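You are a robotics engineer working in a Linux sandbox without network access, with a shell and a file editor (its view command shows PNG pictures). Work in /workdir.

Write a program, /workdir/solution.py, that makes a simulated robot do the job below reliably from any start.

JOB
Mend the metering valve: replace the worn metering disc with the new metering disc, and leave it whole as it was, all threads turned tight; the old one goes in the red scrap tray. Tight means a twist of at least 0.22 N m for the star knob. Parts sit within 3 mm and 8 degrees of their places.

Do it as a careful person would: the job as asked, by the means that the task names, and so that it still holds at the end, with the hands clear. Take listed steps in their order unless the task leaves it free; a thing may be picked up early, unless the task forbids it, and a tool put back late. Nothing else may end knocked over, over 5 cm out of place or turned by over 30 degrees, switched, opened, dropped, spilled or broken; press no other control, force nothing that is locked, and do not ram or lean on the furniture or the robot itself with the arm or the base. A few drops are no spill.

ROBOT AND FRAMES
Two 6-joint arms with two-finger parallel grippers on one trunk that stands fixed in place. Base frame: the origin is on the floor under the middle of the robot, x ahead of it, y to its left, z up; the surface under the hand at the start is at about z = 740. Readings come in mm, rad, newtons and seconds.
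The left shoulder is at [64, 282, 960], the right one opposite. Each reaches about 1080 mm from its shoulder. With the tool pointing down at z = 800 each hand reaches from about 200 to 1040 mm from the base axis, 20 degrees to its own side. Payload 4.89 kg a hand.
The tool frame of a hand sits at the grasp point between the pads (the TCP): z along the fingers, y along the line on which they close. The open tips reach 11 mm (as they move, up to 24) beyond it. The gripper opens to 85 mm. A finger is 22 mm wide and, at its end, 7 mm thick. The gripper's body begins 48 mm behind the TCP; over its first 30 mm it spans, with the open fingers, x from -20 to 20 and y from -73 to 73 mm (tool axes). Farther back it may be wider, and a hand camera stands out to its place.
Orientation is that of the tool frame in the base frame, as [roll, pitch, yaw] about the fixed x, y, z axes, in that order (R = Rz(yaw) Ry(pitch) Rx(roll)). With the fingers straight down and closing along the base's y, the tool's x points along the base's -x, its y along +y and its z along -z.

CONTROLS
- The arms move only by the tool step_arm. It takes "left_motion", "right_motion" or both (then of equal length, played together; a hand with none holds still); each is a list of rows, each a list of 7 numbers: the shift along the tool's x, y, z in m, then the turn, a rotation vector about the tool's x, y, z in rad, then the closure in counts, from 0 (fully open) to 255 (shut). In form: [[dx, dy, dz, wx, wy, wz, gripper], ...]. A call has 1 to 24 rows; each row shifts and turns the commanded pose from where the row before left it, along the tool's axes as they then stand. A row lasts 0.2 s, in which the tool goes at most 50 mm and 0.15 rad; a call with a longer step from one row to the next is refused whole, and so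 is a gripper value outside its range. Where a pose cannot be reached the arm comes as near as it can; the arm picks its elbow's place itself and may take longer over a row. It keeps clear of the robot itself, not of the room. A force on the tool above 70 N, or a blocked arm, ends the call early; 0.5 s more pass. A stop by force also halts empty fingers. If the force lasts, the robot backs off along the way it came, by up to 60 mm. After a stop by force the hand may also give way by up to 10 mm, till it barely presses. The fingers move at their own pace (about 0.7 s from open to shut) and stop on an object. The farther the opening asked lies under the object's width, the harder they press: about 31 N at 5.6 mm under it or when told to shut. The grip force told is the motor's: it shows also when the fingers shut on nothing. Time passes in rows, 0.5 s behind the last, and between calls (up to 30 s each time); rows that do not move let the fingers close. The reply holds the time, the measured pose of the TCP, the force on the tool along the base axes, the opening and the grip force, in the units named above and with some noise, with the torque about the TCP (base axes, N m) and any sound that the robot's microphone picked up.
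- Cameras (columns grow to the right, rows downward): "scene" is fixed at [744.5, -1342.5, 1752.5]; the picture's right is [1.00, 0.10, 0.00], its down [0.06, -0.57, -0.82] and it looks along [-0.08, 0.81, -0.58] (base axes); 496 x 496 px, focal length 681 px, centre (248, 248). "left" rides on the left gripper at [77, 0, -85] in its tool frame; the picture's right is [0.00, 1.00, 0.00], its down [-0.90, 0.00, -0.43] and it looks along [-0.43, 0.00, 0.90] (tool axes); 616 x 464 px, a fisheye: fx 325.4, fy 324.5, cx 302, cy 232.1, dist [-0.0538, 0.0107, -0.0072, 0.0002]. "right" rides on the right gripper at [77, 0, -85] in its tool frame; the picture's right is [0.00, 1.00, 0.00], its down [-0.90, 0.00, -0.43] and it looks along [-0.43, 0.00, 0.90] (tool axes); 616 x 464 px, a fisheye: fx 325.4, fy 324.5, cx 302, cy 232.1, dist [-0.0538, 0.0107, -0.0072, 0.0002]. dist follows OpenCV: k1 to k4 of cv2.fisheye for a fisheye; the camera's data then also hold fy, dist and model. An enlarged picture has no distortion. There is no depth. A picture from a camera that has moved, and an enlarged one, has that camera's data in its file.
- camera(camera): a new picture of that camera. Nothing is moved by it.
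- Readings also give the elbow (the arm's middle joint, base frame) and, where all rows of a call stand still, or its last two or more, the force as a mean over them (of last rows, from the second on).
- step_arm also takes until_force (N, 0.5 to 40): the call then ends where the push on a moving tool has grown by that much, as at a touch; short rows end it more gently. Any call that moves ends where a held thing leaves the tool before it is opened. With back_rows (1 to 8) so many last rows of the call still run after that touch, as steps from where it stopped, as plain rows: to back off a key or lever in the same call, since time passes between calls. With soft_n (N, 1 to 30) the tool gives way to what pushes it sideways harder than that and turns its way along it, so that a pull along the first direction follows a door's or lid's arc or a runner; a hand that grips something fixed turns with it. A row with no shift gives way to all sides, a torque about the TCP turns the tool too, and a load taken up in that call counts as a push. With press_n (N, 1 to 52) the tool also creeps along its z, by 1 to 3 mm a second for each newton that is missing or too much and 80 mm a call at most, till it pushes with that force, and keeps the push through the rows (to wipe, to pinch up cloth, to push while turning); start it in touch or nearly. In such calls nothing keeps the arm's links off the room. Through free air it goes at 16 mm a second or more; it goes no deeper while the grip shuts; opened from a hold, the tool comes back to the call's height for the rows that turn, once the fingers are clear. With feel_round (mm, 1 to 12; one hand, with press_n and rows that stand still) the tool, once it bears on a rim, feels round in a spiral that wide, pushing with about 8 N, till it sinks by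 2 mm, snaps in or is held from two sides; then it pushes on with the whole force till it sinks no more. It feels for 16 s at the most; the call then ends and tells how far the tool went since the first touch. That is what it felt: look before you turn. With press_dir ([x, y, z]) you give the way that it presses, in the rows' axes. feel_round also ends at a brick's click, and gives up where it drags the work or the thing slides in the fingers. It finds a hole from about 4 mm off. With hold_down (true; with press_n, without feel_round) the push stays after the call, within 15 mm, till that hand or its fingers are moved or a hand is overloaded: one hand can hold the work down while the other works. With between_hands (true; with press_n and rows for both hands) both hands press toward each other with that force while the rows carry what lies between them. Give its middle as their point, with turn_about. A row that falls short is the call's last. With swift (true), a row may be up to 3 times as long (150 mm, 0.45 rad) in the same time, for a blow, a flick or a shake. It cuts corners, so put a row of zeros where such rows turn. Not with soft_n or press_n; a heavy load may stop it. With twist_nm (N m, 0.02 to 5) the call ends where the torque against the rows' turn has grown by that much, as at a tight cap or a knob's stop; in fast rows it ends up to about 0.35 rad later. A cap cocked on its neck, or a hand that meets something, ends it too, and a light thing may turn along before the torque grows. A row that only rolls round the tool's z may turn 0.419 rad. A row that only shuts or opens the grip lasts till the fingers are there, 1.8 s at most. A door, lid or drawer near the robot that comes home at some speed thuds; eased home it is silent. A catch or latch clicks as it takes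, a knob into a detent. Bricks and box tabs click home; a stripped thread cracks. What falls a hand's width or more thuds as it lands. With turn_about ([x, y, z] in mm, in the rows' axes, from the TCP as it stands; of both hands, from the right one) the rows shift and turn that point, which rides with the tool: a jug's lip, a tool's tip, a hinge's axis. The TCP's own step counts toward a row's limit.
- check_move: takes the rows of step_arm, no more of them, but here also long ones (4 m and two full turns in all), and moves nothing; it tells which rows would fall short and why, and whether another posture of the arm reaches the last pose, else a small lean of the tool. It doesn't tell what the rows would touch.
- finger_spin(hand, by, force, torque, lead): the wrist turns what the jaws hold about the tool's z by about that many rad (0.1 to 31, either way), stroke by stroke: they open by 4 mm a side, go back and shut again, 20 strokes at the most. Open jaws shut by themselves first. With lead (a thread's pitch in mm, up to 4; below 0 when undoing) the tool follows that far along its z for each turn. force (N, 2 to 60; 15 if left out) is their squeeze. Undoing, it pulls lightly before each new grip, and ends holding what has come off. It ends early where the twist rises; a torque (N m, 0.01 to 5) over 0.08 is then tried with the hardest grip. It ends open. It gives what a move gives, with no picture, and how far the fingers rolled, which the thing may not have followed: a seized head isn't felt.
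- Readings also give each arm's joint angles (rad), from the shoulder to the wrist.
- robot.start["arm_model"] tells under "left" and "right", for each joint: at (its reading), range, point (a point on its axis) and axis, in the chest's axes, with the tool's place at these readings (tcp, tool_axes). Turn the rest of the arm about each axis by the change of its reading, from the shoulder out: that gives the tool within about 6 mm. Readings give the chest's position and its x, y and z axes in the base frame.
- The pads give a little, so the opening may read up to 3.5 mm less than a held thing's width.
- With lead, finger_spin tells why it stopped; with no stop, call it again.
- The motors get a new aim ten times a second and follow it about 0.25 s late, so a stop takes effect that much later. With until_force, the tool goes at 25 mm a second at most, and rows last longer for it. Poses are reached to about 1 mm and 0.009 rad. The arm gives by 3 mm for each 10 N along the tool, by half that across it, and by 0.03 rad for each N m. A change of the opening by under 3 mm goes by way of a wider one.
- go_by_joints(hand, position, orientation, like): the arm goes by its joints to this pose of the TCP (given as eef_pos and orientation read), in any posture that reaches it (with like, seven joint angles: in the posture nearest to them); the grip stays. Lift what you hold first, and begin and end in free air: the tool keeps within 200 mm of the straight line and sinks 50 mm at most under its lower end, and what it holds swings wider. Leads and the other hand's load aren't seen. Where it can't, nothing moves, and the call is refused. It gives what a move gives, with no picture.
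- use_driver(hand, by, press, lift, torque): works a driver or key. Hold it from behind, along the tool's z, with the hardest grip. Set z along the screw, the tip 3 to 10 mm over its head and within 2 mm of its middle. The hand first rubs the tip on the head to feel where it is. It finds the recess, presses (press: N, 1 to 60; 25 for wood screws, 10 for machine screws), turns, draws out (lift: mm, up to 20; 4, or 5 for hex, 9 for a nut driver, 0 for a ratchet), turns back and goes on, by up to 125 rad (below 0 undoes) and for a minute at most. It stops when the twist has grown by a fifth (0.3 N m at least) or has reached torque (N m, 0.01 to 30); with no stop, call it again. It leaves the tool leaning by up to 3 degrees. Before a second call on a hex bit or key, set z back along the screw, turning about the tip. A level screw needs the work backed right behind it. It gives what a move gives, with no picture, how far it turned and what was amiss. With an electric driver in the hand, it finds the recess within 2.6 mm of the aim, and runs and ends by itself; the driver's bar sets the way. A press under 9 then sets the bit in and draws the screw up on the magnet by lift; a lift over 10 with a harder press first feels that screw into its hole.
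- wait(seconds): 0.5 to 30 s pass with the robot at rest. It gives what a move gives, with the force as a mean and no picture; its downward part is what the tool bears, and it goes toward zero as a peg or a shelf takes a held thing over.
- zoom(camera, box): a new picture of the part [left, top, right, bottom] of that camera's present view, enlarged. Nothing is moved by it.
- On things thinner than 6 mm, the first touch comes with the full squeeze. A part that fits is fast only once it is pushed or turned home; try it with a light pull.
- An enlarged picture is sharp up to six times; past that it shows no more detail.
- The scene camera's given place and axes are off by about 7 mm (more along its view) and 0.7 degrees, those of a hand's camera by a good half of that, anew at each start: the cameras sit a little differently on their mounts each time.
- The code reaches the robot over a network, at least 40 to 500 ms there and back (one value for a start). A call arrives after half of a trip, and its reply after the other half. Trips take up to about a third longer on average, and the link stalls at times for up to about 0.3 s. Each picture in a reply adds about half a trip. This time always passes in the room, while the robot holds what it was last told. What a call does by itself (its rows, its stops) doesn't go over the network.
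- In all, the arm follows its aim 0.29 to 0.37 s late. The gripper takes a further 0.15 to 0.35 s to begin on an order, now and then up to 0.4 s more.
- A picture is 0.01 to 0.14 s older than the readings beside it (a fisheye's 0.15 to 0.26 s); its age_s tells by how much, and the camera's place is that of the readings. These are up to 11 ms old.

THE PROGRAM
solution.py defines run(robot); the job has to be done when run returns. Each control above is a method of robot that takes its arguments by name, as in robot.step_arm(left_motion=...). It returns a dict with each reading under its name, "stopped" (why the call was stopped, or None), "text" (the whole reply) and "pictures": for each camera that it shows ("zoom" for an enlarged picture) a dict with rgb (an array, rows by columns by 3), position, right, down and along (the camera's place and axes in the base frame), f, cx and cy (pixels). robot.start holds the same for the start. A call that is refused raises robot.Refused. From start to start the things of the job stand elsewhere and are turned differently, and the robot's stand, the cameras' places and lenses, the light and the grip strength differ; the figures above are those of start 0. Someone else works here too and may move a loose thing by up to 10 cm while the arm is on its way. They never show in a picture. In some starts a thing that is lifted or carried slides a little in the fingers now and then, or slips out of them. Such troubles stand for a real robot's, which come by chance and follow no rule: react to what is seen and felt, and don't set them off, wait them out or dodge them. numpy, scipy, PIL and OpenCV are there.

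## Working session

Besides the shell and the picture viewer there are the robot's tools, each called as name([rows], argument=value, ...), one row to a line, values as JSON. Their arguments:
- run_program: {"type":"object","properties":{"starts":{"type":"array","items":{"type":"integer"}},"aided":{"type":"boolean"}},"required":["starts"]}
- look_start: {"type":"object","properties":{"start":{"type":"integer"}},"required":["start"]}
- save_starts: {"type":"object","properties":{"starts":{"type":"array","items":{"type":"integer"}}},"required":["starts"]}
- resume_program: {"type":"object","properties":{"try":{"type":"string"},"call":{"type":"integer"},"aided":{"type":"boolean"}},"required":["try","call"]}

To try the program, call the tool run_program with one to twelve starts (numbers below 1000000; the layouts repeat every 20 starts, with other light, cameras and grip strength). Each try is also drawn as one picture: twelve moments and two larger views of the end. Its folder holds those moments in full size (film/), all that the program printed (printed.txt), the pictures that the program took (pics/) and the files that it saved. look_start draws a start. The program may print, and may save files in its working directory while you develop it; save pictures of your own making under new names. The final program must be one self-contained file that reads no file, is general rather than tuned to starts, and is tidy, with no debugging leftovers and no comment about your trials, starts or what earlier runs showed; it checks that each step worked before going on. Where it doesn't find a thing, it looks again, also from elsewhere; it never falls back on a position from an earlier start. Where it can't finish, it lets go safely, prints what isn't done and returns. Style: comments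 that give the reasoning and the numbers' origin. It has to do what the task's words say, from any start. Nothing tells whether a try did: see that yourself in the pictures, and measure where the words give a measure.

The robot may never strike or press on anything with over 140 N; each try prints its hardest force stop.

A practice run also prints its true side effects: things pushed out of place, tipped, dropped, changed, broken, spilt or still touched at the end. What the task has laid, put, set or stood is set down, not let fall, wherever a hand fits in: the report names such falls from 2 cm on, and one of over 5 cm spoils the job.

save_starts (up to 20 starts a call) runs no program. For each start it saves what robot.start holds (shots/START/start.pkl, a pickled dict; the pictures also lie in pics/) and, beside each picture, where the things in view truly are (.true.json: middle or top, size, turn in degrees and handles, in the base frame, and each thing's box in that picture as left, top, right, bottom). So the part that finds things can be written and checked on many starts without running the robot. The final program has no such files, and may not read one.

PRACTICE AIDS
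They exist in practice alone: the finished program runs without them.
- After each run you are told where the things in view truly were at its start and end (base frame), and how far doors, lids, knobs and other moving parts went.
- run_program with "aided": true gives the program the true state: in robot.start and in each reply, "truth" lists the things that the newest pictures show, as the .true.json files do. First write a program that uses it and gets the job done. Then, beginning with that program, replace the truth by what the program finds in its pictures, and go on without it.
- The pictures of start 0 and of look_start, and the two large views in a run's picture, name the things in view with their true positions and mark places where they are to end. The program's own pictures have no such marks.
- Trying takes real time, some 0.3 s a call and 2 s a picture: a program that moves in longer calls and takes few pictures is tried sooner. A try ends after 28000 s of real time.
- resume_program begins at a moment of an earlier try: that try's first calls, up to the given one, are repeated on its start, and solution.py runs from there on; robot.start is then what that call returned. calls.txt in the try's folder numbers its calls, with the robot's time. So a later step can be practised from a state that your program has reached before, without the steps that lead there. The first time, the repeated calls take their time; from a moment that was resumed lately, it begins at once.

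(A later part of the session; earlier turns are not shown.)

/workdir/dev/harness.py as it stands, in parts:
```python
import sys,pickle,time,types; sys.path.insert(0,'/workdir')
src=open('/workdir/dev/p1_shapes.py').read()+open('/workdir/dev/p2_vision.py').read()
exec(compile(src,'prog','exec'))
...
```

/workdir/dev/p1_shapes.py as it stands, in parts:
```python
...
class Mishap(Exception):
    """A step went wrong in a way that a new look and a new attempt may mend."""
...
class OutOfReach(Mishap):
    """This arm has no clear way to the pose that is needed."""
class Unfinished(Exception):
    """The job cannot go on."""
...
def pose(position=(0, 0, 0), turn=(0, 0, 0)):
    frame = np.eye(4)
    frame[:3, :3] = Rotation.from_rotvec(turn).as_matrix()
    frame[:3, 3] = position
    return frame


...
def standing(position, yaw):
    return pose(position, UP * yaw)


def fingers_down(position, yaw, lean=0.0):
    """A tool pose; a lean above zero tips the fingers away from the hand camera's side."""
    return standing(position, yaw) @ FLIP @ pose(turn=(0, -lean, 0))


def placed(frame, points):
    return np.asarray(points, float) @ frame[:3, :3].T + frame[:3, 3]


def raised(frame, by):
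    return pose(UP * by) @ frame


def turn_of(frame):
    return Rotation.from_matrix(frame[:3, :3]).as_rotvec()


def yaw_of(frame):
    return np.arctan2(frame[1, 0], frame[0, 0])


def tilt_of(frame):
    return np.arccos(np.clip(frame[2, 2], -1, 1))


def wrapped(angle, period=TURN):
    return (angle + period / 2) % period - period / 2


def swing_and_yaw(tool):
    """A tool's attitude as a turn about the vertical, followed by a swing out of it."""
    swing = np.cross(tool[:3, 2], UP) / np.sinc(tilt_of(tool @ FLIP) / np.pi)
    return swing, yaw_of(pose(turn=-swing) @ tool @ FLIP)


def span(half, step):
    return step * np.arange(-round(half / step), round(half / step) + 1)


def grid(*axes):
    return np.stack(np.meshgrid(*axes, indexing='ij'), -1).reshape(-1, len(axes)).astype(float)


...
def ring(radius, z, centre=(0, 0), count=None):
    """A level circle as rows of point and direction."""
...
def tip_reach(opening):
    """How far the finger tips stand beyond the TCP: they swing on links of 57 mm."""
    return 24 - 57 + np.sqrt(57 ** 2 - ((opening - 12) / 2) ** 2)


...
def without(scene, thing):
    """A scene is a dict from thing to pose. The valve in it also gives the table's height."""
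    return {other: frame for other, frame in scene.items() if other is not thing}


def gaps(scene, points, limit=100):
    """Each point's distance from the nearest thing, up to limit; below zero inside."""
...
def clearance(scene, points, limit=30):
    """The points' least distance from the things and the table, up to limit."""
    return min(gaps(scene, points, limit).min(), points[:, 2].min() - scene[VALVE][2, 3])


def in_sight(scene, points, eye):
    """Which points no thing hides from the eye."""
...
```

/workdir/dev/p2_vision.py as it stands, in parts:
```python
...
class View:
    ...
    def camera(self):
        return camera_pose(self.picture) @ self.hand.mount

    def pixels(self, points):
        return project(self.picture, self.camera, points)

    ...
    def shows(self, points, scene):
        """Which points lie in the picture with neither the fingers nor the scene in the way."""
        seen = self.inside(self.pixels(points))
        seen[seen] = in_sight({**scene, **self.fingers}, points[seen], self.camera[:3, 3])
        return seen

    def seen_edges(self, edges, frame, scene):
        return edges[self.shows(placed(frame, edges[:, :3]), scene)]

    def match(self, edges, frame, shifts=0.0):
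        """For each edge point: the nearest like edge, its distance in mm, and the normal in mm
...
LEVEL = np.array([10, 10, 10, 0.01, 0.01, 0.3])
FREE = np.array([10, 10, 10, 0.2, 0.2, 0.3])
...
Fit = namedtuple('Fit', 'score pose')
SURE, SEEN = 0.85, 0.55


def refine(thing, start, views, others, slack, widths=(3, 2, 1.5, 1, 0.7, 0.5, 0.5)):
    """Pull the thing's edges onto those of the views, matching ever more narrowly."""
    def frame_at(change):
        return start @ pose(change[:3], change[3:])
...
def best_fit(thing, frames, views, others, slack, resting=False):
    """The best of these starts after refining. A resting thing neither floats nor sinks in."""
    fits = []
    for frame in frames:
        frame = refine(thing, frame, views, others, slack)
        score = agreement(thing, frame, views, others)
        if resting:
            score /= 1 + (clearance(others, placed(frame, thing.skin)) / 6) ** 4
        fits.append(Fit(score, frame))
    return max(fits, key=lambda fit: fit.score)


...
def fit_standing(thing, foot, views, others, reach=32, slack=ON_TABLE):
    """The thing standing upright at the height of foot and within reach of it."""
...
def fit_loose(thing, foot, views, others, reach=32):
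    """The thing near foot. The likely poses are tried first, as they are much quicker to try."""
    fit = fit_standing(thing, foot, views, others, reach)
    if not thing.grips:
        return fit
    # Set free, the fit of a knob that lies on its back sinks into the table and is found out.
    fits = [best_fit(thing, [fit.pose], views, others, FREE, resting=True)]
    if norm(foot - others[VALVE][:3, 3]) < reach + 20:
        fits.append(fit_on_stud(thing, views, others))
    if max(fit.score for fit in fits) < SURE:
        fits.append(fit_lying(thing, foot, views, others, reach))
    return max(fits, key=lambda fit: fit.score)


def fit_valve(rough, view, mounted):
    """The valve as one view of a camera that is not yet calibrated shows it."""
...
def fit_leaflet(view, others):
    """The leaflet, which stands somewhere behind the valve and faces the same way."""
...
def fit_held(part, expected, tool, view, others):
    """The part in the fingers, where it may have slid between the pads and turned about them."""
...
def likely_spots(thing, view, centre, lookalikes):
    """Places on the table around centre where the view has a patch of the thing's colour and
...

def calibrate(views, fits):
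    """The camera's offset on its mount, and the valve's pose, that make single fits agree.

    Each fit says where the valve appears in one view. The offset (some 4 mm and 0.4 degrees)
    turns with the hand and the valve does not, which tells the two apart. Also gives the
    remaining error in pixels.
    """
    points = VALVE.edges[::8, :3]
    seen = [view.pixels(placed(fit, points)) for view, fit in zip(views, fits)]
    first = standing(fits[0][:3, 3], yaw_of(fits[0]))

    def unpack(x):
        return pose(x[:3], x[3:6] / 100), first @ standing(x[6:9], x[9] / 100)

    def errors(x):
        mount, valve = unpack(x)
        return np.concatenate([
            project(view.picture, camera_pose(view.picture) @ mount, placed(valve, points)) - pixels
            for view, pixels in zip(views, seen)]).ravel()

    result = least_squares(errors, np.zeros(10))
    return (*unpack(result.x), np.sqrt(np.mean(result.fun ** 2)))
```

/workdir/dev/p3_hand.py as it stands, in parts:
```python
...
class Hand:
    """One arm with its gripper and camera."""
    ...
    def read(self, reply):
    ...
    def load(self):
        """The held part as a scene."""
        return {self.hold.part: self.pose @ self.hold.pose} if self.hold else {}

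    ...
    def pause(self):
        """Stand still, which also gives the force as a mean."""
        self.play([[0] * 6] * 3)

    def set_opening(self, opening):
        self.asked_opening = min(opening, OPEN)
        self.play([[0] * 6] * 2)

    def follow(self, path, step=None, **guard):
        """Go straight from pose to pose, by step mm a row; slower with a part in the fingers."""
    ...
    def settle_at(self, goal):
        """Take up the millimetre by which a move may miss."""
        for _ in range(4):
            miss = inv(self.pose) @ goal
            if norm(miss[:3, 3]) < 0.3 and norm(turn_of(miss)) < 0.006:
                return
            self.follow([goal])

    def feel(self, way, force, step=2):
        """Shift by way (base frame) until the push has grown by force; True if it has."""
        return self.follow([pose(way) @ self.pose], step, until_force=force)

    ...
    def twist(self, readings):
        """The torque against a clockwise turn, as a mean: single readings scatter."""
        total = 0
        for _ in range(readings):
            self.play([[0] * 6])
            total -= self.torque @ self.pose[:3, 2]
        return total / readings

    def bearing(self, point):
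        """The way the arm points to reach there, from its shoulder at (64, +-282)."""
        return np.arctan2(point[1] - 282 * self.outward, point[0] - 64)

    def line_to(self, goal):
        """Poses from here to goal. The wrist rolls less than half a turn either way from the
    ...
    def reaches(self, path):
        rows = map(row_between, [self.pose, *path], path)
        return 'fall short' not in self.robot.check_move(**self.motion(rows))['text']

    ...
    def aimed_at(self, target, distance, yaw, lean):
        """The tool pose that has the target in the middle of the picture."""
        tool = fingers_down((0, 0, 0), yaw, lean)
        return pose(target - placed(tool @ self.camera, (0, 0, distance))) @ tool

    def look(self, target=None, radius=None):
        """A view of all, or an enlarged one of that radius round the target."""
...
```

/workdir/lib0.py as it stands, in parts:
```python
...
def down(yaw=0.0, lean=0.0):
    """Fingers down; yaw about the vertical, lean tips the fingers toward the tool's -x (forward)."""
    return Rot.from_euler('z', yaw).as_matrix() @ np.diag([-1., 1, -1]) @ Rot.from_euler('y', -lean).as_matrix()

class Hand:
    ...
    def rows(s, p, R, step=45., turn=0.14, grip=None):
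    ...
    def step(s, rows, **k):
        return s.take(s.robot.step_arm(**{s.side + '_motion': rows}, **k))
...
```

```bash
cd /workdir && cat > dev/p4_job.py <<'EOF'


# ------------------------------------------------------------------------------------------ job

TABLE = 740        # the table's height as the task gives it; the calibration measures it
HIGH = 350         # over the table: clear of all that stands on it (the leaflet has 265)
MARGIN = 15        # kept from all things on the way
CARRY = 38         # a carried part's height over the table: it clears a 32 mm disc
SPARE_WIDTH = 14   # the fingers open this much wider than a part
STROKE = 150 * DEG  # the wrist's roll either way; it has 170, and 300 in all suits a hexagon
TIGHT = 0.42       # N m: about twice the 0.22 asked for, and far under what an M8 thread bears
ATTEMPTS = 12

# Overviews: the point aimed at (in the valve's frame), the hand's yaw and its lean.
STATIONS = [((100, 0, 50), 0, 0.2), ((0, 140, 50), 0.8, -0.1), ((0, -140, 50), -0.8, -0.1),
            ((-120, 0, 50), 0, -0.3)]
ASIDE = np.array([0, 0.45, -0.45, 0.9, -0.9, 1.35, -1.35, 1.9, -1.9, 2.5, -2.5])


class Bench:
    """What is known of the table, and how a hand gets about over it and looks at it."""

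    def __init__(self, robot):
        self.hand, self.spare = Hand(robot, 'left'), Hand(robot, 'right')
        self.scene = {}       # thing -> pose, for all that is known and not in the hand
        self.last_seen = {}   # thing -> where on the table to look for it first
        self.overview = None

    @property
    def valve(self):
        return self.scene[VALVE]

    @property
    def table(self):
        return self.valve[2, 3] if self.scene else TABLE

    @property
    def heading(self):
        return yaw_of(self.valve)

    def foot_of(self, thing, frame):
        return np.append(placed(frame, thing.middle)[:2], self.table)

    def height_on_stud(self, frame):
        """How high a part sits on the stud; None if it is not on it."""
        x, y, z = placed(inv(self.valve), frame[:3, 3])
        return z if np.hypot(x, y) < 5 and z < STUD_TOP and tilt_of(frame) < 20 * DEG else None

    # Getting about.

    def route(self, goal):
        """The straight way to goal, lifted over whatever is in it."""
        hand = self.hand

        def is_free(tool):
            if hand.hold:
                skin = placed(tool @ hand.hold.pose, hand.hold.part.skin)
                if skin[:, 2].min() < self.table + CARRY or clearance(self.scene, skin) < MARGIN:
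                    return False
            return hand.clearance(self.scene, tool, hand.opening) > MARGIN

        stations = hand.line_to(goal)
        lifts = [next((lift for lift in range(0, HIGH, 8) if is_free(raised(tool, lift))), HIGH)
                 for tool in stations]
        # Each station rises as far as its neighbours do, so the legs between them are free too.
        return [*map(raised, stations, ndimage.maximum_filter1d(lifts, 3)), goal]

    def go(self, options, purpose):
        """Take the first option in reach. Each is a list of poses: the hand goes to the first,
        and the others are those that it has to reach from there."""
        for option in itertools.islice(options, 100):
            path = self.route(option[0])
            if self.hand.reaches(path + option[1:]):
                self.hand.follow(path)
                if norm(self.hand.pose[:3, 3] - option[0][:3, 3]) > 6:
                    raise OutOfReach(f'the arm fell short of the place to {purpose}')
                return option
        raise OutOfReach(f'the {self.hand.side} arm has no clear way to {purpose}')

    def rise(self, hand):
        hand.follow([raised(hand.pose, max(0, self.table + HIGH - hand.pose[2, 3]))])

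    def rest(self, hand):
        """Beside the shoulder, out of the other arm's way."""
        self.rise(hand)
        hand.follow(hand.line_to(fingers_down((400, 550 * hand.outward, self.table + HIGH), 0)))

    def face(self, target, distance, yaws, lean=0.0, sights=None, others=None):
        """Aim the camera at target from one of the yaws, so that others hide few of the sights.
        Where the arm lacks room or reach, it leans or backs away."""
        hand = self.hand

        def options():
            choices = grid(range(len(yaws)), (0, 0.25, -0.25, 0.5), (0, 70, 140), (0, 0.4, 0.8))
            for rank, tip, back, hidden in choices[np.argsort(abs(choices) @ [0.2, 1.5, 0.006, 5])]:
                tool = hand.aimed_at(target, distance + back, yaws[int(rank)], lean + tip)
                eye = (tool @ hand.camera)[:3, 3]
                if sights is not None and in_sight(others, sights, eye).mean() < 0.8 - hidden:
                    continue
                if hand.clearance(self.scene, tool, OPEN) > MARGIN + 5:
                    yield [tool]

        self.go(options(), 'look')

    # Looking.

    def survey(self):
        """Find the valve, choose the arm for it, and find all else that is in the way."""
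        valve = self.find_valve()
        self.scene = {VALVE: valve, **{part: raised(valve, part.seat) for part in (COVER, KNOB)}}
        # The arm that comes in from the valve's front has the leaflet behind its work.
        self.hand, self.spare = sorted((self.hand, self.spare), key=lambda hand: abs(
            wrapped(hand.bearing(valve[:3, 3]) - self.heading)))
        self.rest(self.spare)
        self.rise(self.hand)
        for station in STATIONS:
            if LEAFLET not in self.scene:
                self.overlook(*station)
        self.calibrate()
        self.scene[WORN] = raised(self.valve, WORN.seat)
        for thing in (TRAY, NEW):
            self.scene[thing] = self.search(thing)

    def find_valve(self):
        """Look from where the hands are, then from farther in and out."""
        for lookout in (None, (520, 170), (380, 330), (650, 380)):
            fits = []
            for hand in (self.hand, self.spare):
                if lookout:
                    self.rise(hand)
                    place = (lookout[0], lookout[1] * hand.outward, TABLE + HIGH + 30)
                    hand.follow(hand.line_to(fingers_down(place, -0.5 * hand.outward)))
                below = np.append(hand.pose[:2, 3], TABLE)
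                for spot in likely_spots(CLOSED_VALVE, hand.look(), below, {})[:2]:
                    view = hand.look(spot + UP * 30, 150)
                    fits.append(fit_standing(CLOSED_VALVE, spot, [view], {}, 56, LEVEL))
            if fits and best(fits).score > SEEN:
                return standing(best(fits).pose[:3, 3], yaw_of(best(fits).pose))
        raise Unfinished('the valve is nowhere to be seen')

    def calibrate(self):
        """Measure the valve's pose and the hand camera's offset from four sides."""
        hand, rough = self.hand, self.valve
        mounted = {part: frame for part, frame in without(self.scene, VALVE).items()
                   if self.height_on_stud(frame) is not None}
        target, views, fits = rough[:3, 3] + UP * 50, [], []
        # The first four suffice; the others stand in for any that fails.
        for yaw, lean, distance in [(0, -0.4, 300), (1.4, 0.15, 200), (-1.4, 0.15, 200), (0, 0, 200),
                                    (0.9, -0.2, 240), (-0.9, -0.2, 240), (0.4, 0.2, 240)]:
            self.face(target, distance, self.heading + yaw + ASIDE[:5] / 2, lean)
            view = hand.look(target, 100)
            fit = fit_valve(rough, view, mounted)
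            if fit.score > SEEN:
                views.append(view)
                fits.append(fit.pose)
            if len(fits) >= 4:
                mount, valve, error = calibration(views, fits)
                if error < 1.5:  # pixels; good fits leave half of one
                    hand.mount = mount
                    for thing in (VALVE, *mounted):
                        self.scene[thing] = valve @ inv(rough) @ self.scene[thing]
                    return
        raise Unfinished('the views of the valve do not agree')

    def overlook(self, aim, yaw, lean):
        """Take an overview from high up, and note where the leaflet stands."""
        self.face(placed(self.valve, aim), 400, self.heading + yaw + ASIDE, lean)
        self.overview = self.hand.look()
        fit = fit_leaflet(self.overview, without(self.scene, LEAFLET))
        if fit.score > SEEN:
            self.scene[LEAFLET] = fit.pose
        return self.overview

    def search(self, thing):
        """Find a thing whose place isn't known. The hand stays high and only enlarges."""
        centre = self.valve[:3, 3]
        for station in STATIONS:
            view = self.overlook(*station)
            spots = sorted(likely_spots(thing, view, centre, self.scene),
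                           key=lambda spot: -fit_standing(thing, spot, [view], self.scene).score)
            trials = [(spot, 32) for spot in spots[:3]]
            if thing in self.last_seen:
                # On the valve a part makes no patch of its own, so that place is tried anyway.
                trials = [*trials[:1], (self.last_seen[thing], 52), *trials[1:], (centre, 80)]
            for spot, reach in trials:
                close = self.hand.look(spot + UP * 20, thing.radius + reach + 10)
                fit = fit_loose(thing, spot, [close], self.scene, reach)
                if fit.score > SEEN:
                    return fit.pose
        raise Unfinished(f'the {thing.name} is nowhere to be seen')

    def find(self, thing):
        """Measure a thing's pose from close by and from two sides."""
        hand = self.hand
        if thing not in self.scene:
            self.scene[thing] = self.search(thing)
        guess, others = self.scene[thing], without(self.scene, thing)
        target, sights = placed(guess, thing.middle), placed(guess, thing.skin[::10])
        sights = sights[sights[:, 2] >= target[2]]
        yaws, views = self.heading - 0.45 + ASIDE, []
        for _ in range(2):
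            self.face(target, 190 + thing.radius, yaws, 0, sights, others)
            views.append(hand.look(target, thing.radius + 30))
            yaws = swing_and_yaw(hand.pose)[1] + ASIDE[3:]
        fit = fit_loose(thing, self.foot_of(thing, guess), views, others)
        if fit.score < SEEN:
            self.lose(thing)
        self.scene[thing] = fit.pose
        return fit.pose

    def lose(self, thing):
        self.last_seen[thing] = self.foot_of(thing, self.scene.pop(thing))
        raise Mishap(f'the {thing.name} is no longer where it was')

    def free_spots(self, part):
        """Places near the valve to lay a part aside, as (cost, place), cheapest first."""
        view, spots = self.overview, []
        for distance in (135, 160, 185):
            for local in ring(distance, 0, count=24)[:, :3]:
                spot, room = placed(self.valve, local), part.radius + 25
                # Bare table shows no edges: neither things nor its own rim.
                radius = view.picture['f'] * room / norm(spot - view.camera[:3, 3])
                clutter = (norm(view.edges - view.pixels(spot), axis=1) < radius).sum() / 30
                unseen = 1 - view.shows(spot + ring(room, 1)[:, :3], self.scene).mean()
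                gap = gaps(without(self.scene, VALVE), spot[None] + UP * 10, 150)[0]
                if gap > room:
                    crowding = max(0, room + 45 - gap) / 30
                    # Short ways are better, and the leaflet's side is the tighter one.
                    spots.append((clutter + 2 * unseen + crowding + distance / 100 + local[0] / 400,
                                  spot))
        return sorted(spots, key=lambda spot: spot[0])[:12]


class Job(Bench):
    """The handling of the parts."""

    def __init__(self, robot):
        super().__init__(robot)
        self.tight = False
        self.steps = [
            ('take the star knob off', KNOB, self.lies_aside, self.lay_aside),
            ('take the cover off', COVER, self.lies_aside, self.lay_aside),
            ('put the worn disc in the scrap tray', WORN, self.lies_in_tray, self.discard),
            ('put the new disc in', NEW, self.is_seated, self.put_on_stud),
            ('put the cover on', COVER, self.is_seated, self.put_on_stud),
            ('turn the star knob tight', KNOB, self.is_fast, self.fasten)]

    def work(self):
        self.survey()
        while self.steps:
            self.bring(*self.steps[0][1:])
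            self.steps.pop(0)

    def bring(self, part, has_arrived, put):
        for _ in range(ATTEMPTS):
            try:
                if has_arrived(part, self.find(part)):
                    return
                self.grip(part)
                put()
            except Mishap as mishap:
                print(f'{str(mishap).capitalize()}; looking again.')
                if isinstance(mishap, Slip):
                    self.last_seen[part] = np.append(self.hand.pose[:2, 3], self.table)
                self.get_clear()
                if isinstance(mishap, OutOfReach):
                    self.change_hands()
        raise Unfinished(f'{ATTEMPTS} attempts did not bring the {part.name} to its place')

    def get_clear(self):
        """After a mishap: set down what is still held, and back away."""
        hand = self.hand
        try:
            if hand.hold and self.height_on_stud(hand.load[hand.hold.part]) is None:
                try:
                    return self.lay_aside()
                except Slip:
                    raise
                except Mishap:
                    hand.feel(-UP * HIGH, 4)  # onto whatever is below
        except Mishap as mishap:
            print(f'{str(mishap).capitalize()}.')
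        self.let_go()

    def change_hands(self):
        self.rest(self.hand)
        self.hand, self.spare = self.spare, self.hand
        self.overlook(*STATIONS[0])
        self.calibrate()

    # Whether a part has arrived.

    def lies_aside(self, part, frame):
        gap = gaps(without(self.scene, part), placed(frame, part.skin)).min()
        return tilt_of(frame) < 5 * DEG and frame[2, 3] < self.table + 4 and gap > 20

    def lies_in_tray(self, part, frame):
        skin = placed(inv(self.find(TRAY)) @ frame, part.skin)
        return (abs(skin[:, :2]) < TRAY_INSIDE + 2).all() and skin[:, 2].min() < TRAY_FLOOR + 4

    def is_seated(self, part, frame):
        """Well within the task's 3 mm and 8 degrees. The knob may end at any angle."""
        height = self.height_on_stud(frame)
        askew = part is not KNOB and abs(wrapped(yaw_of(frame) - self.heading, part.period))
        return (height is not None and abs(height - part.seat) < 2.3
                and max(askew, tilt_of(frame)) < 5 * DEG)

    def is_fast(self, part, frame):
        return self.tight and self.is_seated(part, frame)

    # Gripping and letting go.

    def grasps(self, part, frame):
        """Clear ways to grip the part as (tool pose, grip), best first."""
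        choices = []
        for grip in part.grips:
            for spin, lean in grid(np.arange(0, TURN - 1e-6, grip.step), span(140 * DEG, 10 * DEG)):
                tool = frame @ pose(grip.centre) @ fingers_down((0, 0, 0), spin, lean)
                swing, yaw = swing_and_yaw(tool)
                if tilt_of(tool @ FLIP) < 56 * DEG:
                    # A fallen part is gripped half way to its axis, so that the wrist can right
                    # it. Spin 0 has the pads on the knob's flats and beside the cover's port.
                    cost = (norm(swing) ** 2 + max(0, abs(lean) - 25 * DEG) ** 2
                            + 0.6 * (grip is not part.grips[0]) + 0.1 * abs(lean)
                            + 0.3 * min(abs(wrapped(spin, part.period)), 1)
                            + 0.08 * abs(wrapped(yaw - self.heading)))
                    choices += [(cost + 0.015 * (10 - depth), depth, tool, grip)
                                for depth in (10, 7, 4, 2)]
        for _, depth, tool, grip in sorted(choices, key=lambda choice: choice[0]):
            tool = tool @ pose((0, 0, depth - tip_reach(grip.width)))
            if all(self.hand.clearance({**self.scene, part: frame}, tool, grip.width + extra) > 1.4
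                   for extra in (SPARE_WIDTH, 6)):
                yield tool, grip

    def grip(self, part):
        hand, frame = self.hand, self.scene[part]
        if self.height_on_stud(frame) is not None and part is KNOB:
            frame = standing([*self.valve[:2, 3], frame[2, 3]], yaw_of(frame))
        elif tilt_of(frame) < 4 * DEG:  # no more than the fit's own error
            frame = standing(frame[:3, 3], yaw_of(frame))
        grips = {}

        def options():
            for tool, grip in self.grasps(part, frame):
                before = tool @ pose((0, 0, -APPROACH))
                if hand.clearance(self.scene, before, grip.width + SPARE_WIDTH) > 1.4:
                    grips[id(tool)] = grip
                    yield [before, tool]

        _, tool = self.go(options(), f'grip the {part.name}')
        grip = grips[id(tool)]
        hand.set_opening(grip.width + SPARE_WIDTH)
        # A last look: the part may have been moved while the arm was on its way.
        view = hand.look(placed(frame, part.middle), part.radius + 15)
        fit = best_fit(part, [frame], [view], without(self.scene, part), FREE / 10)
        if fit.score < SEEN or norm(fit.pose[:3, 3] - frame[:3, 3]) > 4:
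            self.lose(part)
        hand.settle_at(tool @ pose((0, 0, -APPROACH)))
        if hand.follow([tool], 3, until_force=6):
            raise Mishap(f'the fingers met something on their way to the {part.name}')
        hand.settle_at(tool)
        hand.set_opening(0)
        if not -5 < hand.opening - grip.width < 3:  # the pads give by up to 3.5 mm
            raise Mishap(f'the fingers did not close on the {part.name}')
        hand.hold = Hold(part, inv(hand.pose) @ frame, grip)
        del self.scene[part]

    def let_go(self):
        hand = self.hand
        self.scene.update(hand.load)
        hand.hold = None
        if hand.asked_opening == 0 and hand.opening > 3:
            hand.set_opening(hand.opening + SPARE_WIDTH)
        hand.follow([hand.pose @ pose((0, 0, -65))], 12)
        hand.set_opening(OPEN)

    def lift(self):
        """Straight up: off the stud, or clear of what the part lay on."""
        hand, part = self.hand, self.hand.hold.part
        way = 15
        if self.height_on_stud(hand.load[part]) is not None:
            if part is KNOB:
                self.unscrew()
            way = STUD_TOP + MARGIN + 1 - self.height_on_stud(hand.load[part])
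        if hand.feel(UP * way, 15, 4):
            raise Mishap(f'the {part.name} is caught')

    # Setting down.

    def hover(self, spots):
        """Carry the part over one of the spots, as upright as the wrist can hold it there.
        Gives the tool's pose for the part at rest."""
        hand = self.hand
        part, held, _ = hand.hold

        def options():
            choices = []
            for lean in span(50 * DEG, 5 * DEG):
                for turn in ASIDE:
                    tool = fingers_down((0, 0, 0), self.heading + turn, lean)
                    frame = tool @ held
                    lowest = [*placed(frame, part.middle)[:2], placed(frame, part.skin)[:, 2].min()]
                    cost = 12 * tilt_of(frame) + 2 * abs(lean) + 0.5 * abs(turn)
                    choices += [(cost + extra, pose(spot - lowest) @ tool) for extra, spot in spots]
            for _, tool in sorted(choices, key=lambda choice: choice[0]):
                if hand.clearance(self.scene, tool, hand.opening + SPARE_WIDTH) > 0.5:
                    yield [raised(tool, CARRY + 2), tool]

        return self.go(options(), f'set the {part.name} down')[1]

    def set_down(self, tool):
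        """Lower by feel. A part that has slid in the fingers touches up to 14 mm early."""
        hand = self.hand
        touched = hand.feel(UP * (tool[2, 3] - 8 - hand.pose[2, 3]), 3)
        if not touched or hand.pose[2, 3] > tool[2, 3] + 14:
            self.rise_by(CARRY)
            raise Mishap(f'the {hand.hold.part.name} did not meet the ground where it should')
        self.let_go()

    def rise_by(self, way):
        self.hand.follow([raised(self.hand.pose, way)], 8)

    def lay_aside(self):
        self.lift()
        self.set_down(self.hover(self.free_spots(self.hand.hold.part)))

    def discard(self):
        hand = self.hand
        self.lift()
        for _ in range(3):
            tray = self.scene[TRAY]
            tool = self.hover([(0, placed(tray, (0, 0, TRAY_FLOOR)))])
            # The tray is loose too: see that it is still below, else follow it.
            views, others = [hand.look()], {**without(self.scene, TRAY), **hand.load}
            fit = fit_standing(TRAY, tray[:3, 3], views, others)
            if fit.score < SEEN:
                fit = fit_standing(TRAY, tray[:3, 3], views, others, 112)
            if fit.score < SEEN:
                break
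            self.scene[TRAY] = fit.pose
            if norm(fit.pose[:2, 3] - tray[:2, 3]) < 8:
                return self.set_down(tool)
        self.lose(TRAY)

    # Work at the stud.

    def put_on_stud(self):
        hand, part = self.hand, self.hand.hold.part

        def is_held_straight():
            return hand.hold.grip is part.grips[0] and tilt_of(FLIP @ hand.hold.pose) < 16 * DEG

        def tool_at(height, spin):
            return raised(self.valve, height) @ pose(turn=UP * spin) @ inv(hand.hold.pose)

        if not is_held_straight():
            return self.lay_aside()  # and take it anew from there
        self.lift()
        above, depth = STUD_TOP + MARGIN + 1, THREAD_START if part is KNOB else part.seat
        turns = sorted(np.arange(0, TURN - 1e-6, part.period), key=lambda spin: abs(
            wrapped(swing_and_yaw(tool_at(above, spin))[1] - self.heading)))
        self.go(([tool_at(above, spin), tool_at(depth, spin)] for spin in turns),
                f'put the {part.name} on')
        spin = part.period * round(wrapped(yaw_of(hand.load[part]) - self.heading) / part.period)
        for _ in range(3):
            self.measure_hold()
            if not is_held_straight():
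                break
            hand.settle_at(tool_at(STUD_TOP + 6, spin))
            if self.slide_down(depth):
                return self.let_go()
            self.rise_by(self.table + above - hand.load[part][2, 3])
        raise Mishap(f'the {part.name} does not go down the stud')

    def measure_hold(self):
        """See how the part sits in the fingers now."""
        hand, part = self.hand, self.hand.hold.part
        view = hand.look(placed(hand.load[part], part.middle), part.radius + 12)
        fit = fit_held(part, hand.load[part], hand.pose, view, self.scene)
        if fit.score < SEEN:
            raise Mishap(f'the {part.name} cannot be made out in the fingers')
        hand.hold = hand.hold._replace(pose=inv(hand.pose) @ fit.pose)

    def slide_down(self, depth):
        """Lower the part by feel, giving way sideways where it rubs; True once at that depth."""
        hand, part = self.hand, self.hand.hold.part

        def way_left():
            return hand.load[part][2, 3] - self.table - depth

        hand.pause()
        weight = hand.force
        for _ in range(5):
            touched = hand.feel(-UP * (way_left() + 4), 5)
            if way_left() < 3:
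                return touched
            hand.pause()
            push = hand.force - weight
            # The arm gives by 0.3 mm a newton along the tool, and by half that across it.
            hand.follow([pose(push * [0.2, 0.2, 0.3]) @ hand.pose])
        return False

    # The thread.

    def stroke(self, end, step=0.4, **guard):
        """Turn the knob till the wrist is at end, following the thread's lead."""
        angle = end - self.hand.roll
        return self.hand.turn(angle, angle / TURN * PITCH, step, **guard)

    def regrip(self, towards, height):
        """Open, roll the wrist back by whole sixths of a turn, and shut again at that height."""
        hand = self.hand
        hold, hand.hold = hand.hold, None
        hand.set_opening(hold.grip.width + SPARE_WIDTH)
        sixths = int((towards - hand.roll) / KNOB.period * 1.02)
        hand.turn(sixths * KNOB.period, hand.pose[2, 3] - height)
        hand.set_opening(0)
        hand.hold = hold

    def is_on_thread(self):
        """A light pull: a free knob comes along."""
        return self.hand.feel(UP * 4, 4, 1)

    def unscrew(self):
        self.tight = False
        for _ in range(12):  # six turns take eight strokes
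            height = self.hand.pose[2, 3]
            if not self.is_on_thread():
                return
            self.regrip(STROKE, height)
            self.stroke(-STROKE)
        raise Mishap('the star knob does not come off its thread')

    def fasten(self):
        hand = self.hand

        def over_seat():
            return hand.load[KNOB][2, 3] - self.table - KNOB.seat

        if self.height_on_stud(hand.load[KNOB]) is None:
            return self.put_on_stud()  # the next round grips it square to the stud
        # Backwards first, so that the thread's start drops in and doesn't cross.
        hand.feel(-UP * 4, 3, 1)
        hand.turn(-STROKE - hand.roll, 0)
        self.stroke(STROKE, 0.25, twist_nm=0.2)
        height = hand.pose[2, 3]
        if not self.is_on_thread():
            return self.put_on_stud()
        for _ in range(20):
            self.regrip(-STROKE, height)
            # Quick strokes overrun a stop by 20 degrees, so the last two turns go slowly.
            stopped = self.stroke(STROKE, 0.4 if over_seat() > 3.5 else 0.12, twist_nm=0.15)
            height = hand.pose[2, 3]
            if stopped and hand.twist(4) > 0.1:  # a running knob takes 0.04
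                break
        if over_seat() > 3:
            return self.put_on_stud()  # it binds too high up: don't force it, start anew
        self.tighten()

    def tighten(self):
        """On its seat the knob's twist grows by about 0.1 N m in 4 degrees."""
        hand = self.hand
        if hand.roll > STROKE - 40 * DEG:
            self.regrip(-KNOB.period, hand.pose[2, 3])
        for _ in range(10):
            if hand.twist(4) > TIGHT and hand.twist(8) > 0.9 * TIGHT:
                self.tight = True
                return self.let_go()
            hand.turn(4 * DEG, 0)
        raise Mishap('the star knob does not get tight')


def run(robot):
    job = Job(robot)
    try:
        job.work()
        print('The new disc is in, the valve is closed and the worn disc is in the scrap tray.')
    except (Unfinished, Mishap, robot.Refused) as reason:
        print(f'Giving up: {reason}. Not done:', '; '.join(step[0] for step in job.steps))
    try:
        if job.hand.hold or job.hand.asked_opening < OPEN:
            job.get_clear()
        job.rest(job.hand)
    except (Mishap, robot.Refused) as reason:
        print(f'The hand is not back at rest: {reason}')
EOF
python - <<'EOF'
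v=open('/workdir/dev/p2_vision.py').read()
v=v.replace("def calibrate(views, fits)","def calibration(views, fits)")
v=v.replace("    return max(fits, key=lambda fit: fit.score)","    return best(fits)").replace("if max(fit.score for fit in fits) < SURE:","if best(fits).score < SURE:")
v=v.replace('''SURE, SEEN = 0.85, 0.55
''','''SURE, SEEN = 0.85, 0.55


def best(fits):
    return max(fits, key=lambda fit: fit.score)
''')
open('/workdir/dev/p2_vision.py','w').write(v)
j=open('/workdir/dev/p4_job.py').read()
j=j.replace("STROKE = 150 * DEG","APPROACH = 45      # the straight last stretch to a grip\nSTROKE = 150 * DEG",1)
open('/workdir/dev/p4_job.py','w').write(j)
EOF
cat > dev/hooks.py <<'EOF'


# ---- development hooks (never in the final build) ----
import pickle as _pk, time as _tm, traceback as _tb, os as _os
_LOG = []; _REC = []; _T = {'t': 0, 'truth': {}, 'n': 0, 'v': 0}
_say = print
def log(*a):
    s = ' '.join(str(x) for x in a)
    with open('log.txt', 'a') as f: f.write(f"[{_T['n']:3d} {_T['t']:6.1f}] {s}\n")
def print(*a):
    log('PRINT', *a); _say(f"[{_T['n']}]", *a)
def _f(x, n=1): return str(np.round(np.asarray(x, float), n).tolist()).replace(' ', '')
def _p(F): return f"{_f(F[:3,3])} tilt {tilt_of(F)/DEG:.1f} yaw {yaw_of(F)/DEG:.1f}"
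_NAMES = {'scrap tray': 'red scrap tray', 'leaflet': 'valve leaflet'}
def _truth(th):
    t = _T['truth'].get(_NAMES.get(th.name, th.name))
    return f" | true c {t.get('centre')} z {t.get('foot_top_z')} tilt {t.get('tilt')} yaw {t.get('yaw')}" if t else ''
class _Spy:
    def __init__(s, robot): s._r = robot; s.start = robot.start; s.Refused = robot.Refused; _REC.append(('start', None, s._pack(robot.start)))
    def _pack(s, r):
        r = dict(r)
        if r.get('pictures'):
            r['pictures'] = {k: {**p, 'rgb': cv2.imencode('.png', np.asarray(p['rgb']))[1]} for k, p in r['pictures'].items()}
        return r
    def __getattr__(s, name):
        def call(**k):
            r = getattr(s._r, name)(**k); _T['n'] += 1; _T['t'] = r.get('t', _T['t']); _REC.append((name, k, s._pack(r)))
            t = r.get('truth')
            if t:
                t = t.get('things', t) if isinstance(t, dict) else t
                _T['truth'].update({x['name']: x for x in t})
            if name == 'step_arm':
                side = 'left' if 'left_motion' in k else 'right'; rows = k[side + '_motion']
                g = {a: b for a, b in k.items() if 'motion' not in a}
                extra = [l for l in r['text'].split('\n') if l.startswith(('heard', 'stops so far'))]
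                log(f"    {side[0]} {len(rows):2d}r c{rows[-1][6]} {g or ''} p{_f(r[side+'_eef_pos'])} q6 {r[side+'_joint angles'][-1]:.2f} w{r[side+'_grip_width']} f{_f(r.get(side+'_mean force', r[side+'_ft_force']))} tq{_f(r[side+'_wrist_torque'],2)}", (r['stopped'] or '')[:90], *extra)
            elif name == 'check_move' and 'fall short' in r['text']: log('    check:', r['text'][:170].replace('\n', ' '))
            return r
        return call
def _draw(view, th, fr, others):
    im = view.rgb.copy(); e = view.seen_edges(th.edges, fr, {**others, th: fr}); miss = view.match(e, fr)[1]
    for (u, v), m in zip(view.pixels(placed(fr, e[:, :3])), miss): cv2.circle(im, (int(u * 16), int(v * 16)), 20, (0, 255, 0) if m < 0.8 else (255, 0, 255), -1, cv2.LINE_AA, 4)
    return im
def _wrap_fit(name, get):
    fn = globals()[name]
    def w(*a, **k):
        t0 = _tm.time(); _T['depth'] = _T.get('depth', 0) + 1
        try: fit = fn(*a, **k)
        finally: _T['depth'] -= 1
        th, views, others = get(*a)
        if _T['depth'] == 0 or name in ('fit_lying', 'fit_on_stud'):
            tag = ''
            if _T['depth'] == 0:
                _T['v'] += 1; tag = f"fit{_T['v']:03d}"; _os.makedirs('fits', exist_ok=True)
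                cv2.imwrite(f'fits/{tag}.jpg', np.hstack([_draw(v, th, fit.pose, others) for v in views])[..., ::-1])
            log(' ' * _T['depth'], name, tag, th.name, f'{fit.score:.2f}', _p(fit.pose), f'mid {_f(placed(fit.pose, th.middle))}', f'{_tm.time()-t0:.1f}s', _truth(th))
        return fit
    globals()[name] = w
_wrap_fit('fit_loose', lambda th, foot, views, others, *a: (th, views, others))
_wrap_fit('fit_standing', lambda th, foot, views, others, *a: (th, views, others))
_wrap_fit('fit_lying', lambda th, foot, views, others, *a: (th, views, others))
_wrap_fit('fit_on_stud', lambda th, views, others: (th, views, others))
_wrap_fit('best_fit', lambda th, fr, views, others, *a: (th, views, others))
_wrap_fit('fit_held', lambda th, e, tool, view, others: (th, [view], others))
_wrap_fit('fit_valve', lambda r, view, m: (VALVE, [view], m))
_wrap_fit('fit_leaflet', lambda view, o: (LEAFLET, [view], o))
def _wrap(cls, name, after=None):
    fn = getattr(cls, name)
    def w(self, *a, **k):
        log('>', name, *[x.name for x in a if isinstance(x, Thing)])
        r = fn(self, *a, **k)
        if after: log('<', name, after(self, r))
        return r
    setattr(cls, name, w)
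for _n in ('survey', 'search', 'find', 'bring', 'get_clear', 'change_hands', 'let_go', 'lift', 'set_down', 'lay_aside', 'discard', 'put_on_stud', 'unscrew', 'fasten', 'tighten'):
    if hasattr(Job, _n): _wrap(Job, _n)
_h = lambda s, r: f"hold {_f(s.hand.hold.pose[:3,3])} axis {_f(s.hand.hold.pose[:3,2],3)} grip {s.hand.hold.grip.width} tool tilt {tilt_of(s.hand.pose@FLIP)/DEG:.0f}"
_wrap(Job, 'grip', _h); _wrap(Job, 'measure_hold', _h)
_wrap(Job, 'calibrate', lambda s, r: f"{s.hand.side} mount {_f(s.hand.mount[:3,3])} {_f(turn_of(s.hand.mount)/DEG,2)} valve {_p(s.valve)}")
_wrap(Job, 'slide_down', lambda s, r: f"{r} part at {_f(placed(inv(s.valve), s.hand.load[s.hand.hold.part][:3,3]))}")
_wrap(Hand, 'twist', lambda s, r: f'{r:.3f}')
_run = run
def run(robot):
    t0 = _tm.time()
    try: _run(_Spy(robot))
    except Exception: log(_tb.format_exc()); _say(_tb.format_exc()[-900:])
    _pk.dump(_REC, open('rec.pkl', 'wb')); _say(f"calls {_T['n']} sim {_T['t']:.0f}s real {_tm.time()-t0:.0f}s")
EOF
cat > dev/build.py <<'EOF'
import sys
src=''.join(open(f'/workdir/dev/{n}.py').read() for n in ('p1_shapes',))+'\n\n'+''.join(open(f'/workdir/dev/{n}.py').read() for n in ('p2_vision','p3_hand','p4_job'))
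for extra in sys.argv[1:]: src+=open(f'/workdir/dev/{extra}.py').read()
compile(src,'solution.py','exec'); open('/workdir/solution.py','w').write(src); print(len(src.splitlines()),'lines')
EOF
python dev/build.py hooks && python -c "
import time; t=time.time()
import solution; print(time.time()-t)"
```

```text
1523 lines
0.6646575927734375
```

run_program(starts=[3,2], aided=true)

```text
start 3: the program ran to its end; ended at 86 s after 130 calls; force stops 0; side effects: none; picture: runs/014_start3/film.png
truly, at the start (base frame, mm): new metering disc middle [561.0, 165.0, 756.0], turned 145.0 degrees; valve cover middle [488.0, 30.0, 804.0], turned -90.0 degrees; star knob middle [480.0, 30.0, 827.0], turned -90.0 degrees; scrap top [505.0, -174.0, 744.0], turned -95.0 degrees; red scrap tray middle [505.0, -174.0, 751.0], turned -95.0 degrees; valve leaflet middle [758.0, -5.0, 873.0], turned -84.0 degrees; address label middle [531.0, -460.0, 815.0], turned -90.0 degrees; label feeder middle [576.0, -460.0, 777.0], turned -90.0 degrees
truly, at the end (base frame, mm): new metering disc middle [561.0, 165.0, 756.0], turned 145.0 degrees; valve cover middle [488.0, 30.0, 804.0], turned -90.0 degrees; star knob middle [480.0, 30.0, 827.0], turned -90.0 degrees; scrap top [505.0, -174.0, 744.0], turned -95.0 degrees; address label middle [531.0, -460.0, 815.0], turned -90.0 degrees; brown mailer left inner wall middle [390.0, -561.0, 741.0], turned to 0.0 degrees (shut 90.0, open 0.0); brown mailer left wall top middle [390.0, -595.0, 741.0], turned to 0.0 degrees (shut 90.0, open 0.0); brown mailer left outer wall middle [390.0, -630.0, 741.0], turned to -0.0 degrees (shut 90.0, open 0.0); brown mailer left back ear middle [477.0, -640.0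, 741.0], turned to 0.0 degrees (shut 90.0, open 0.0); label feeder middle [576.0, -460.0, 777.0], turned -90.0 degrees; brown mailer left front ear middle [303.0, -640.0, 741.0], turned to -0.0 degrees (shut 90.0, open 0.0); brown mailer left lid wing middle [565.0, -650.0, 741.0], turned to 0.0 degrees (shut 90.0, open 0.0); brown mailer middle [390.0, -750.0, 741.0], turned -90.0 degrees; brown mailer back wall middle [478.0, -750.0, 741.0], turned to -0.0 degrees (shut 90.0, open 0.0); brown mailer front wall middle [302.0, -750.0, 741.0], turned to 0.0 degrees (shut 90.0, open 0.0); valve leaflet middle [758.0, -5.0, 873.0], turned -84.0 degrees
truly, parts that move: brown mailer left inner wall turns from 90 (shut) to 0 (open) degrees: 0 at the start, 0 to 0 on the way, 0 at the end; brown mailer left wall top turns from 90 (shut) to 0 (open) degrees: 0 at the start, 0 to 0 on the way, 0 at the end; brown mailer left outer wall turns from 90 (shut) to 0 (open) degrees: -0 at the start, -0 to -0 on the way, -0 at the end; brown mailer left back ear turns from 90 (shut) to 0 (open) degrees: 0 at the start, 0 to 0 on the way, 0 at the end; brown mailer left front ear turns from 90 (shut) to 0 (open) degrees: -0 at the start, -0 to -0 on the way, -0 at the end; brown mailer left lid wing turns from 90 (shut) to 0 (open) degrees: 0 at the start, 0 to 0 on the way, 0 at the end; brown mailer back wall turns from 90 (shut) to 0 (open) degrees: -0 at the start, -0 to -0 on the way, -0 at the end; brown mailer front wall turns from 90 (shut) to 0 (open) degrees: 0 at the start, 0 to 0 on the way, 0 at the end
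[127] Giving up: the left arm has no clear way to look. Not done: take the star knob off; take the cover off; put the worn disc in the scrap tray; put the new disc in; put the cover on; turn the star knob tight
calls 130 sim 86s real 113s

start 2: the program ran to its end; ended at 4553 s after 2959 calls; force stops 0; side effects: none; picture: runs/014_start2/film.png
truly, at the start (base frame, mm): new metering disc middle [475.0, 144.0, 756.0], turned 0.0 degrees; valve cover middle [606.0, 12.0, 804.0], turned -45.0 degrees; star knob middle [601.0, 7.0, 827.0], turned -45.0 degrees; scrap top [728.0, -130.0, 744.0], turned -61.0 degrees; valve leaflet middle [818.0, 147.0, 873.0], turned -53.0 degrees; red scrap tray middle [728.0, -130.0, 751.0], turned -61.0 degrees
truly, at the end (base frame, mm): new metering disc middle [601.0, 7.0, 792.0], turned -2.0 degrees; valve cover middle [607.0, 13.0, 804.0], turned -45.0 degrees; star knob middle [601.0, 7.0, 827.0], turned 2.0 degrees; worn metering disc middle [727.0, -131.0, 760.0], turned -46.0 degrees; scrap top [728.0, -130.0, 744.0], turned -61.0 degrees; door lever middle [573.0, 731.0, 1021.0], turned to -0.0 degrees (shut 0.0, open 40.0); door middle [369.0, 935.0, 999.0], turned to 0.0 degrees (shut 0.0, open 100.0)
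truly, parts that move: door lever turns from 0 (shut) to 40 (open) degrees: -0 at the start, -0 to -0 on the way, -0 at the end; door turns from 0 (shut) to 100 (open) degrees: 0 at the start, 0 to 0 on the way, 0 at the end; brown mailer left inner wall turns from 90 (shut) to 0 (open) degrees: 0 at the start, 0 to 0 on the way, 0 at the end; brown mailer left wall top turns from 90 (shut) to 0 (open) degrees: 0 at the start, 0 to 0 on the way, 0 at the end
[559] The star knob does not get tight; looking again.
[799] The star knob does not get tight; looking again.
[1039] The star knob does not get tight; looking again.
[1277] The star knob does not get tight; looking again.
[1514] The star knob does not get tight; looking again.
[1754] The star knob does not get tight; looking again.
[1994] The star knob does not get tight; looking again.
[2242] The star knob does not get tight; looking again.
[2478] The star knob does not get tight; looking again.
[2714] The star knob does not get tight; looking again.
[2954] The star knob does not get tight; looking again.
[2957] Giving up: 12 attempts did not bring the star knob to its place. Not done: turn the star knob tight
calls 2959 sim 4553s real 6123s
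```

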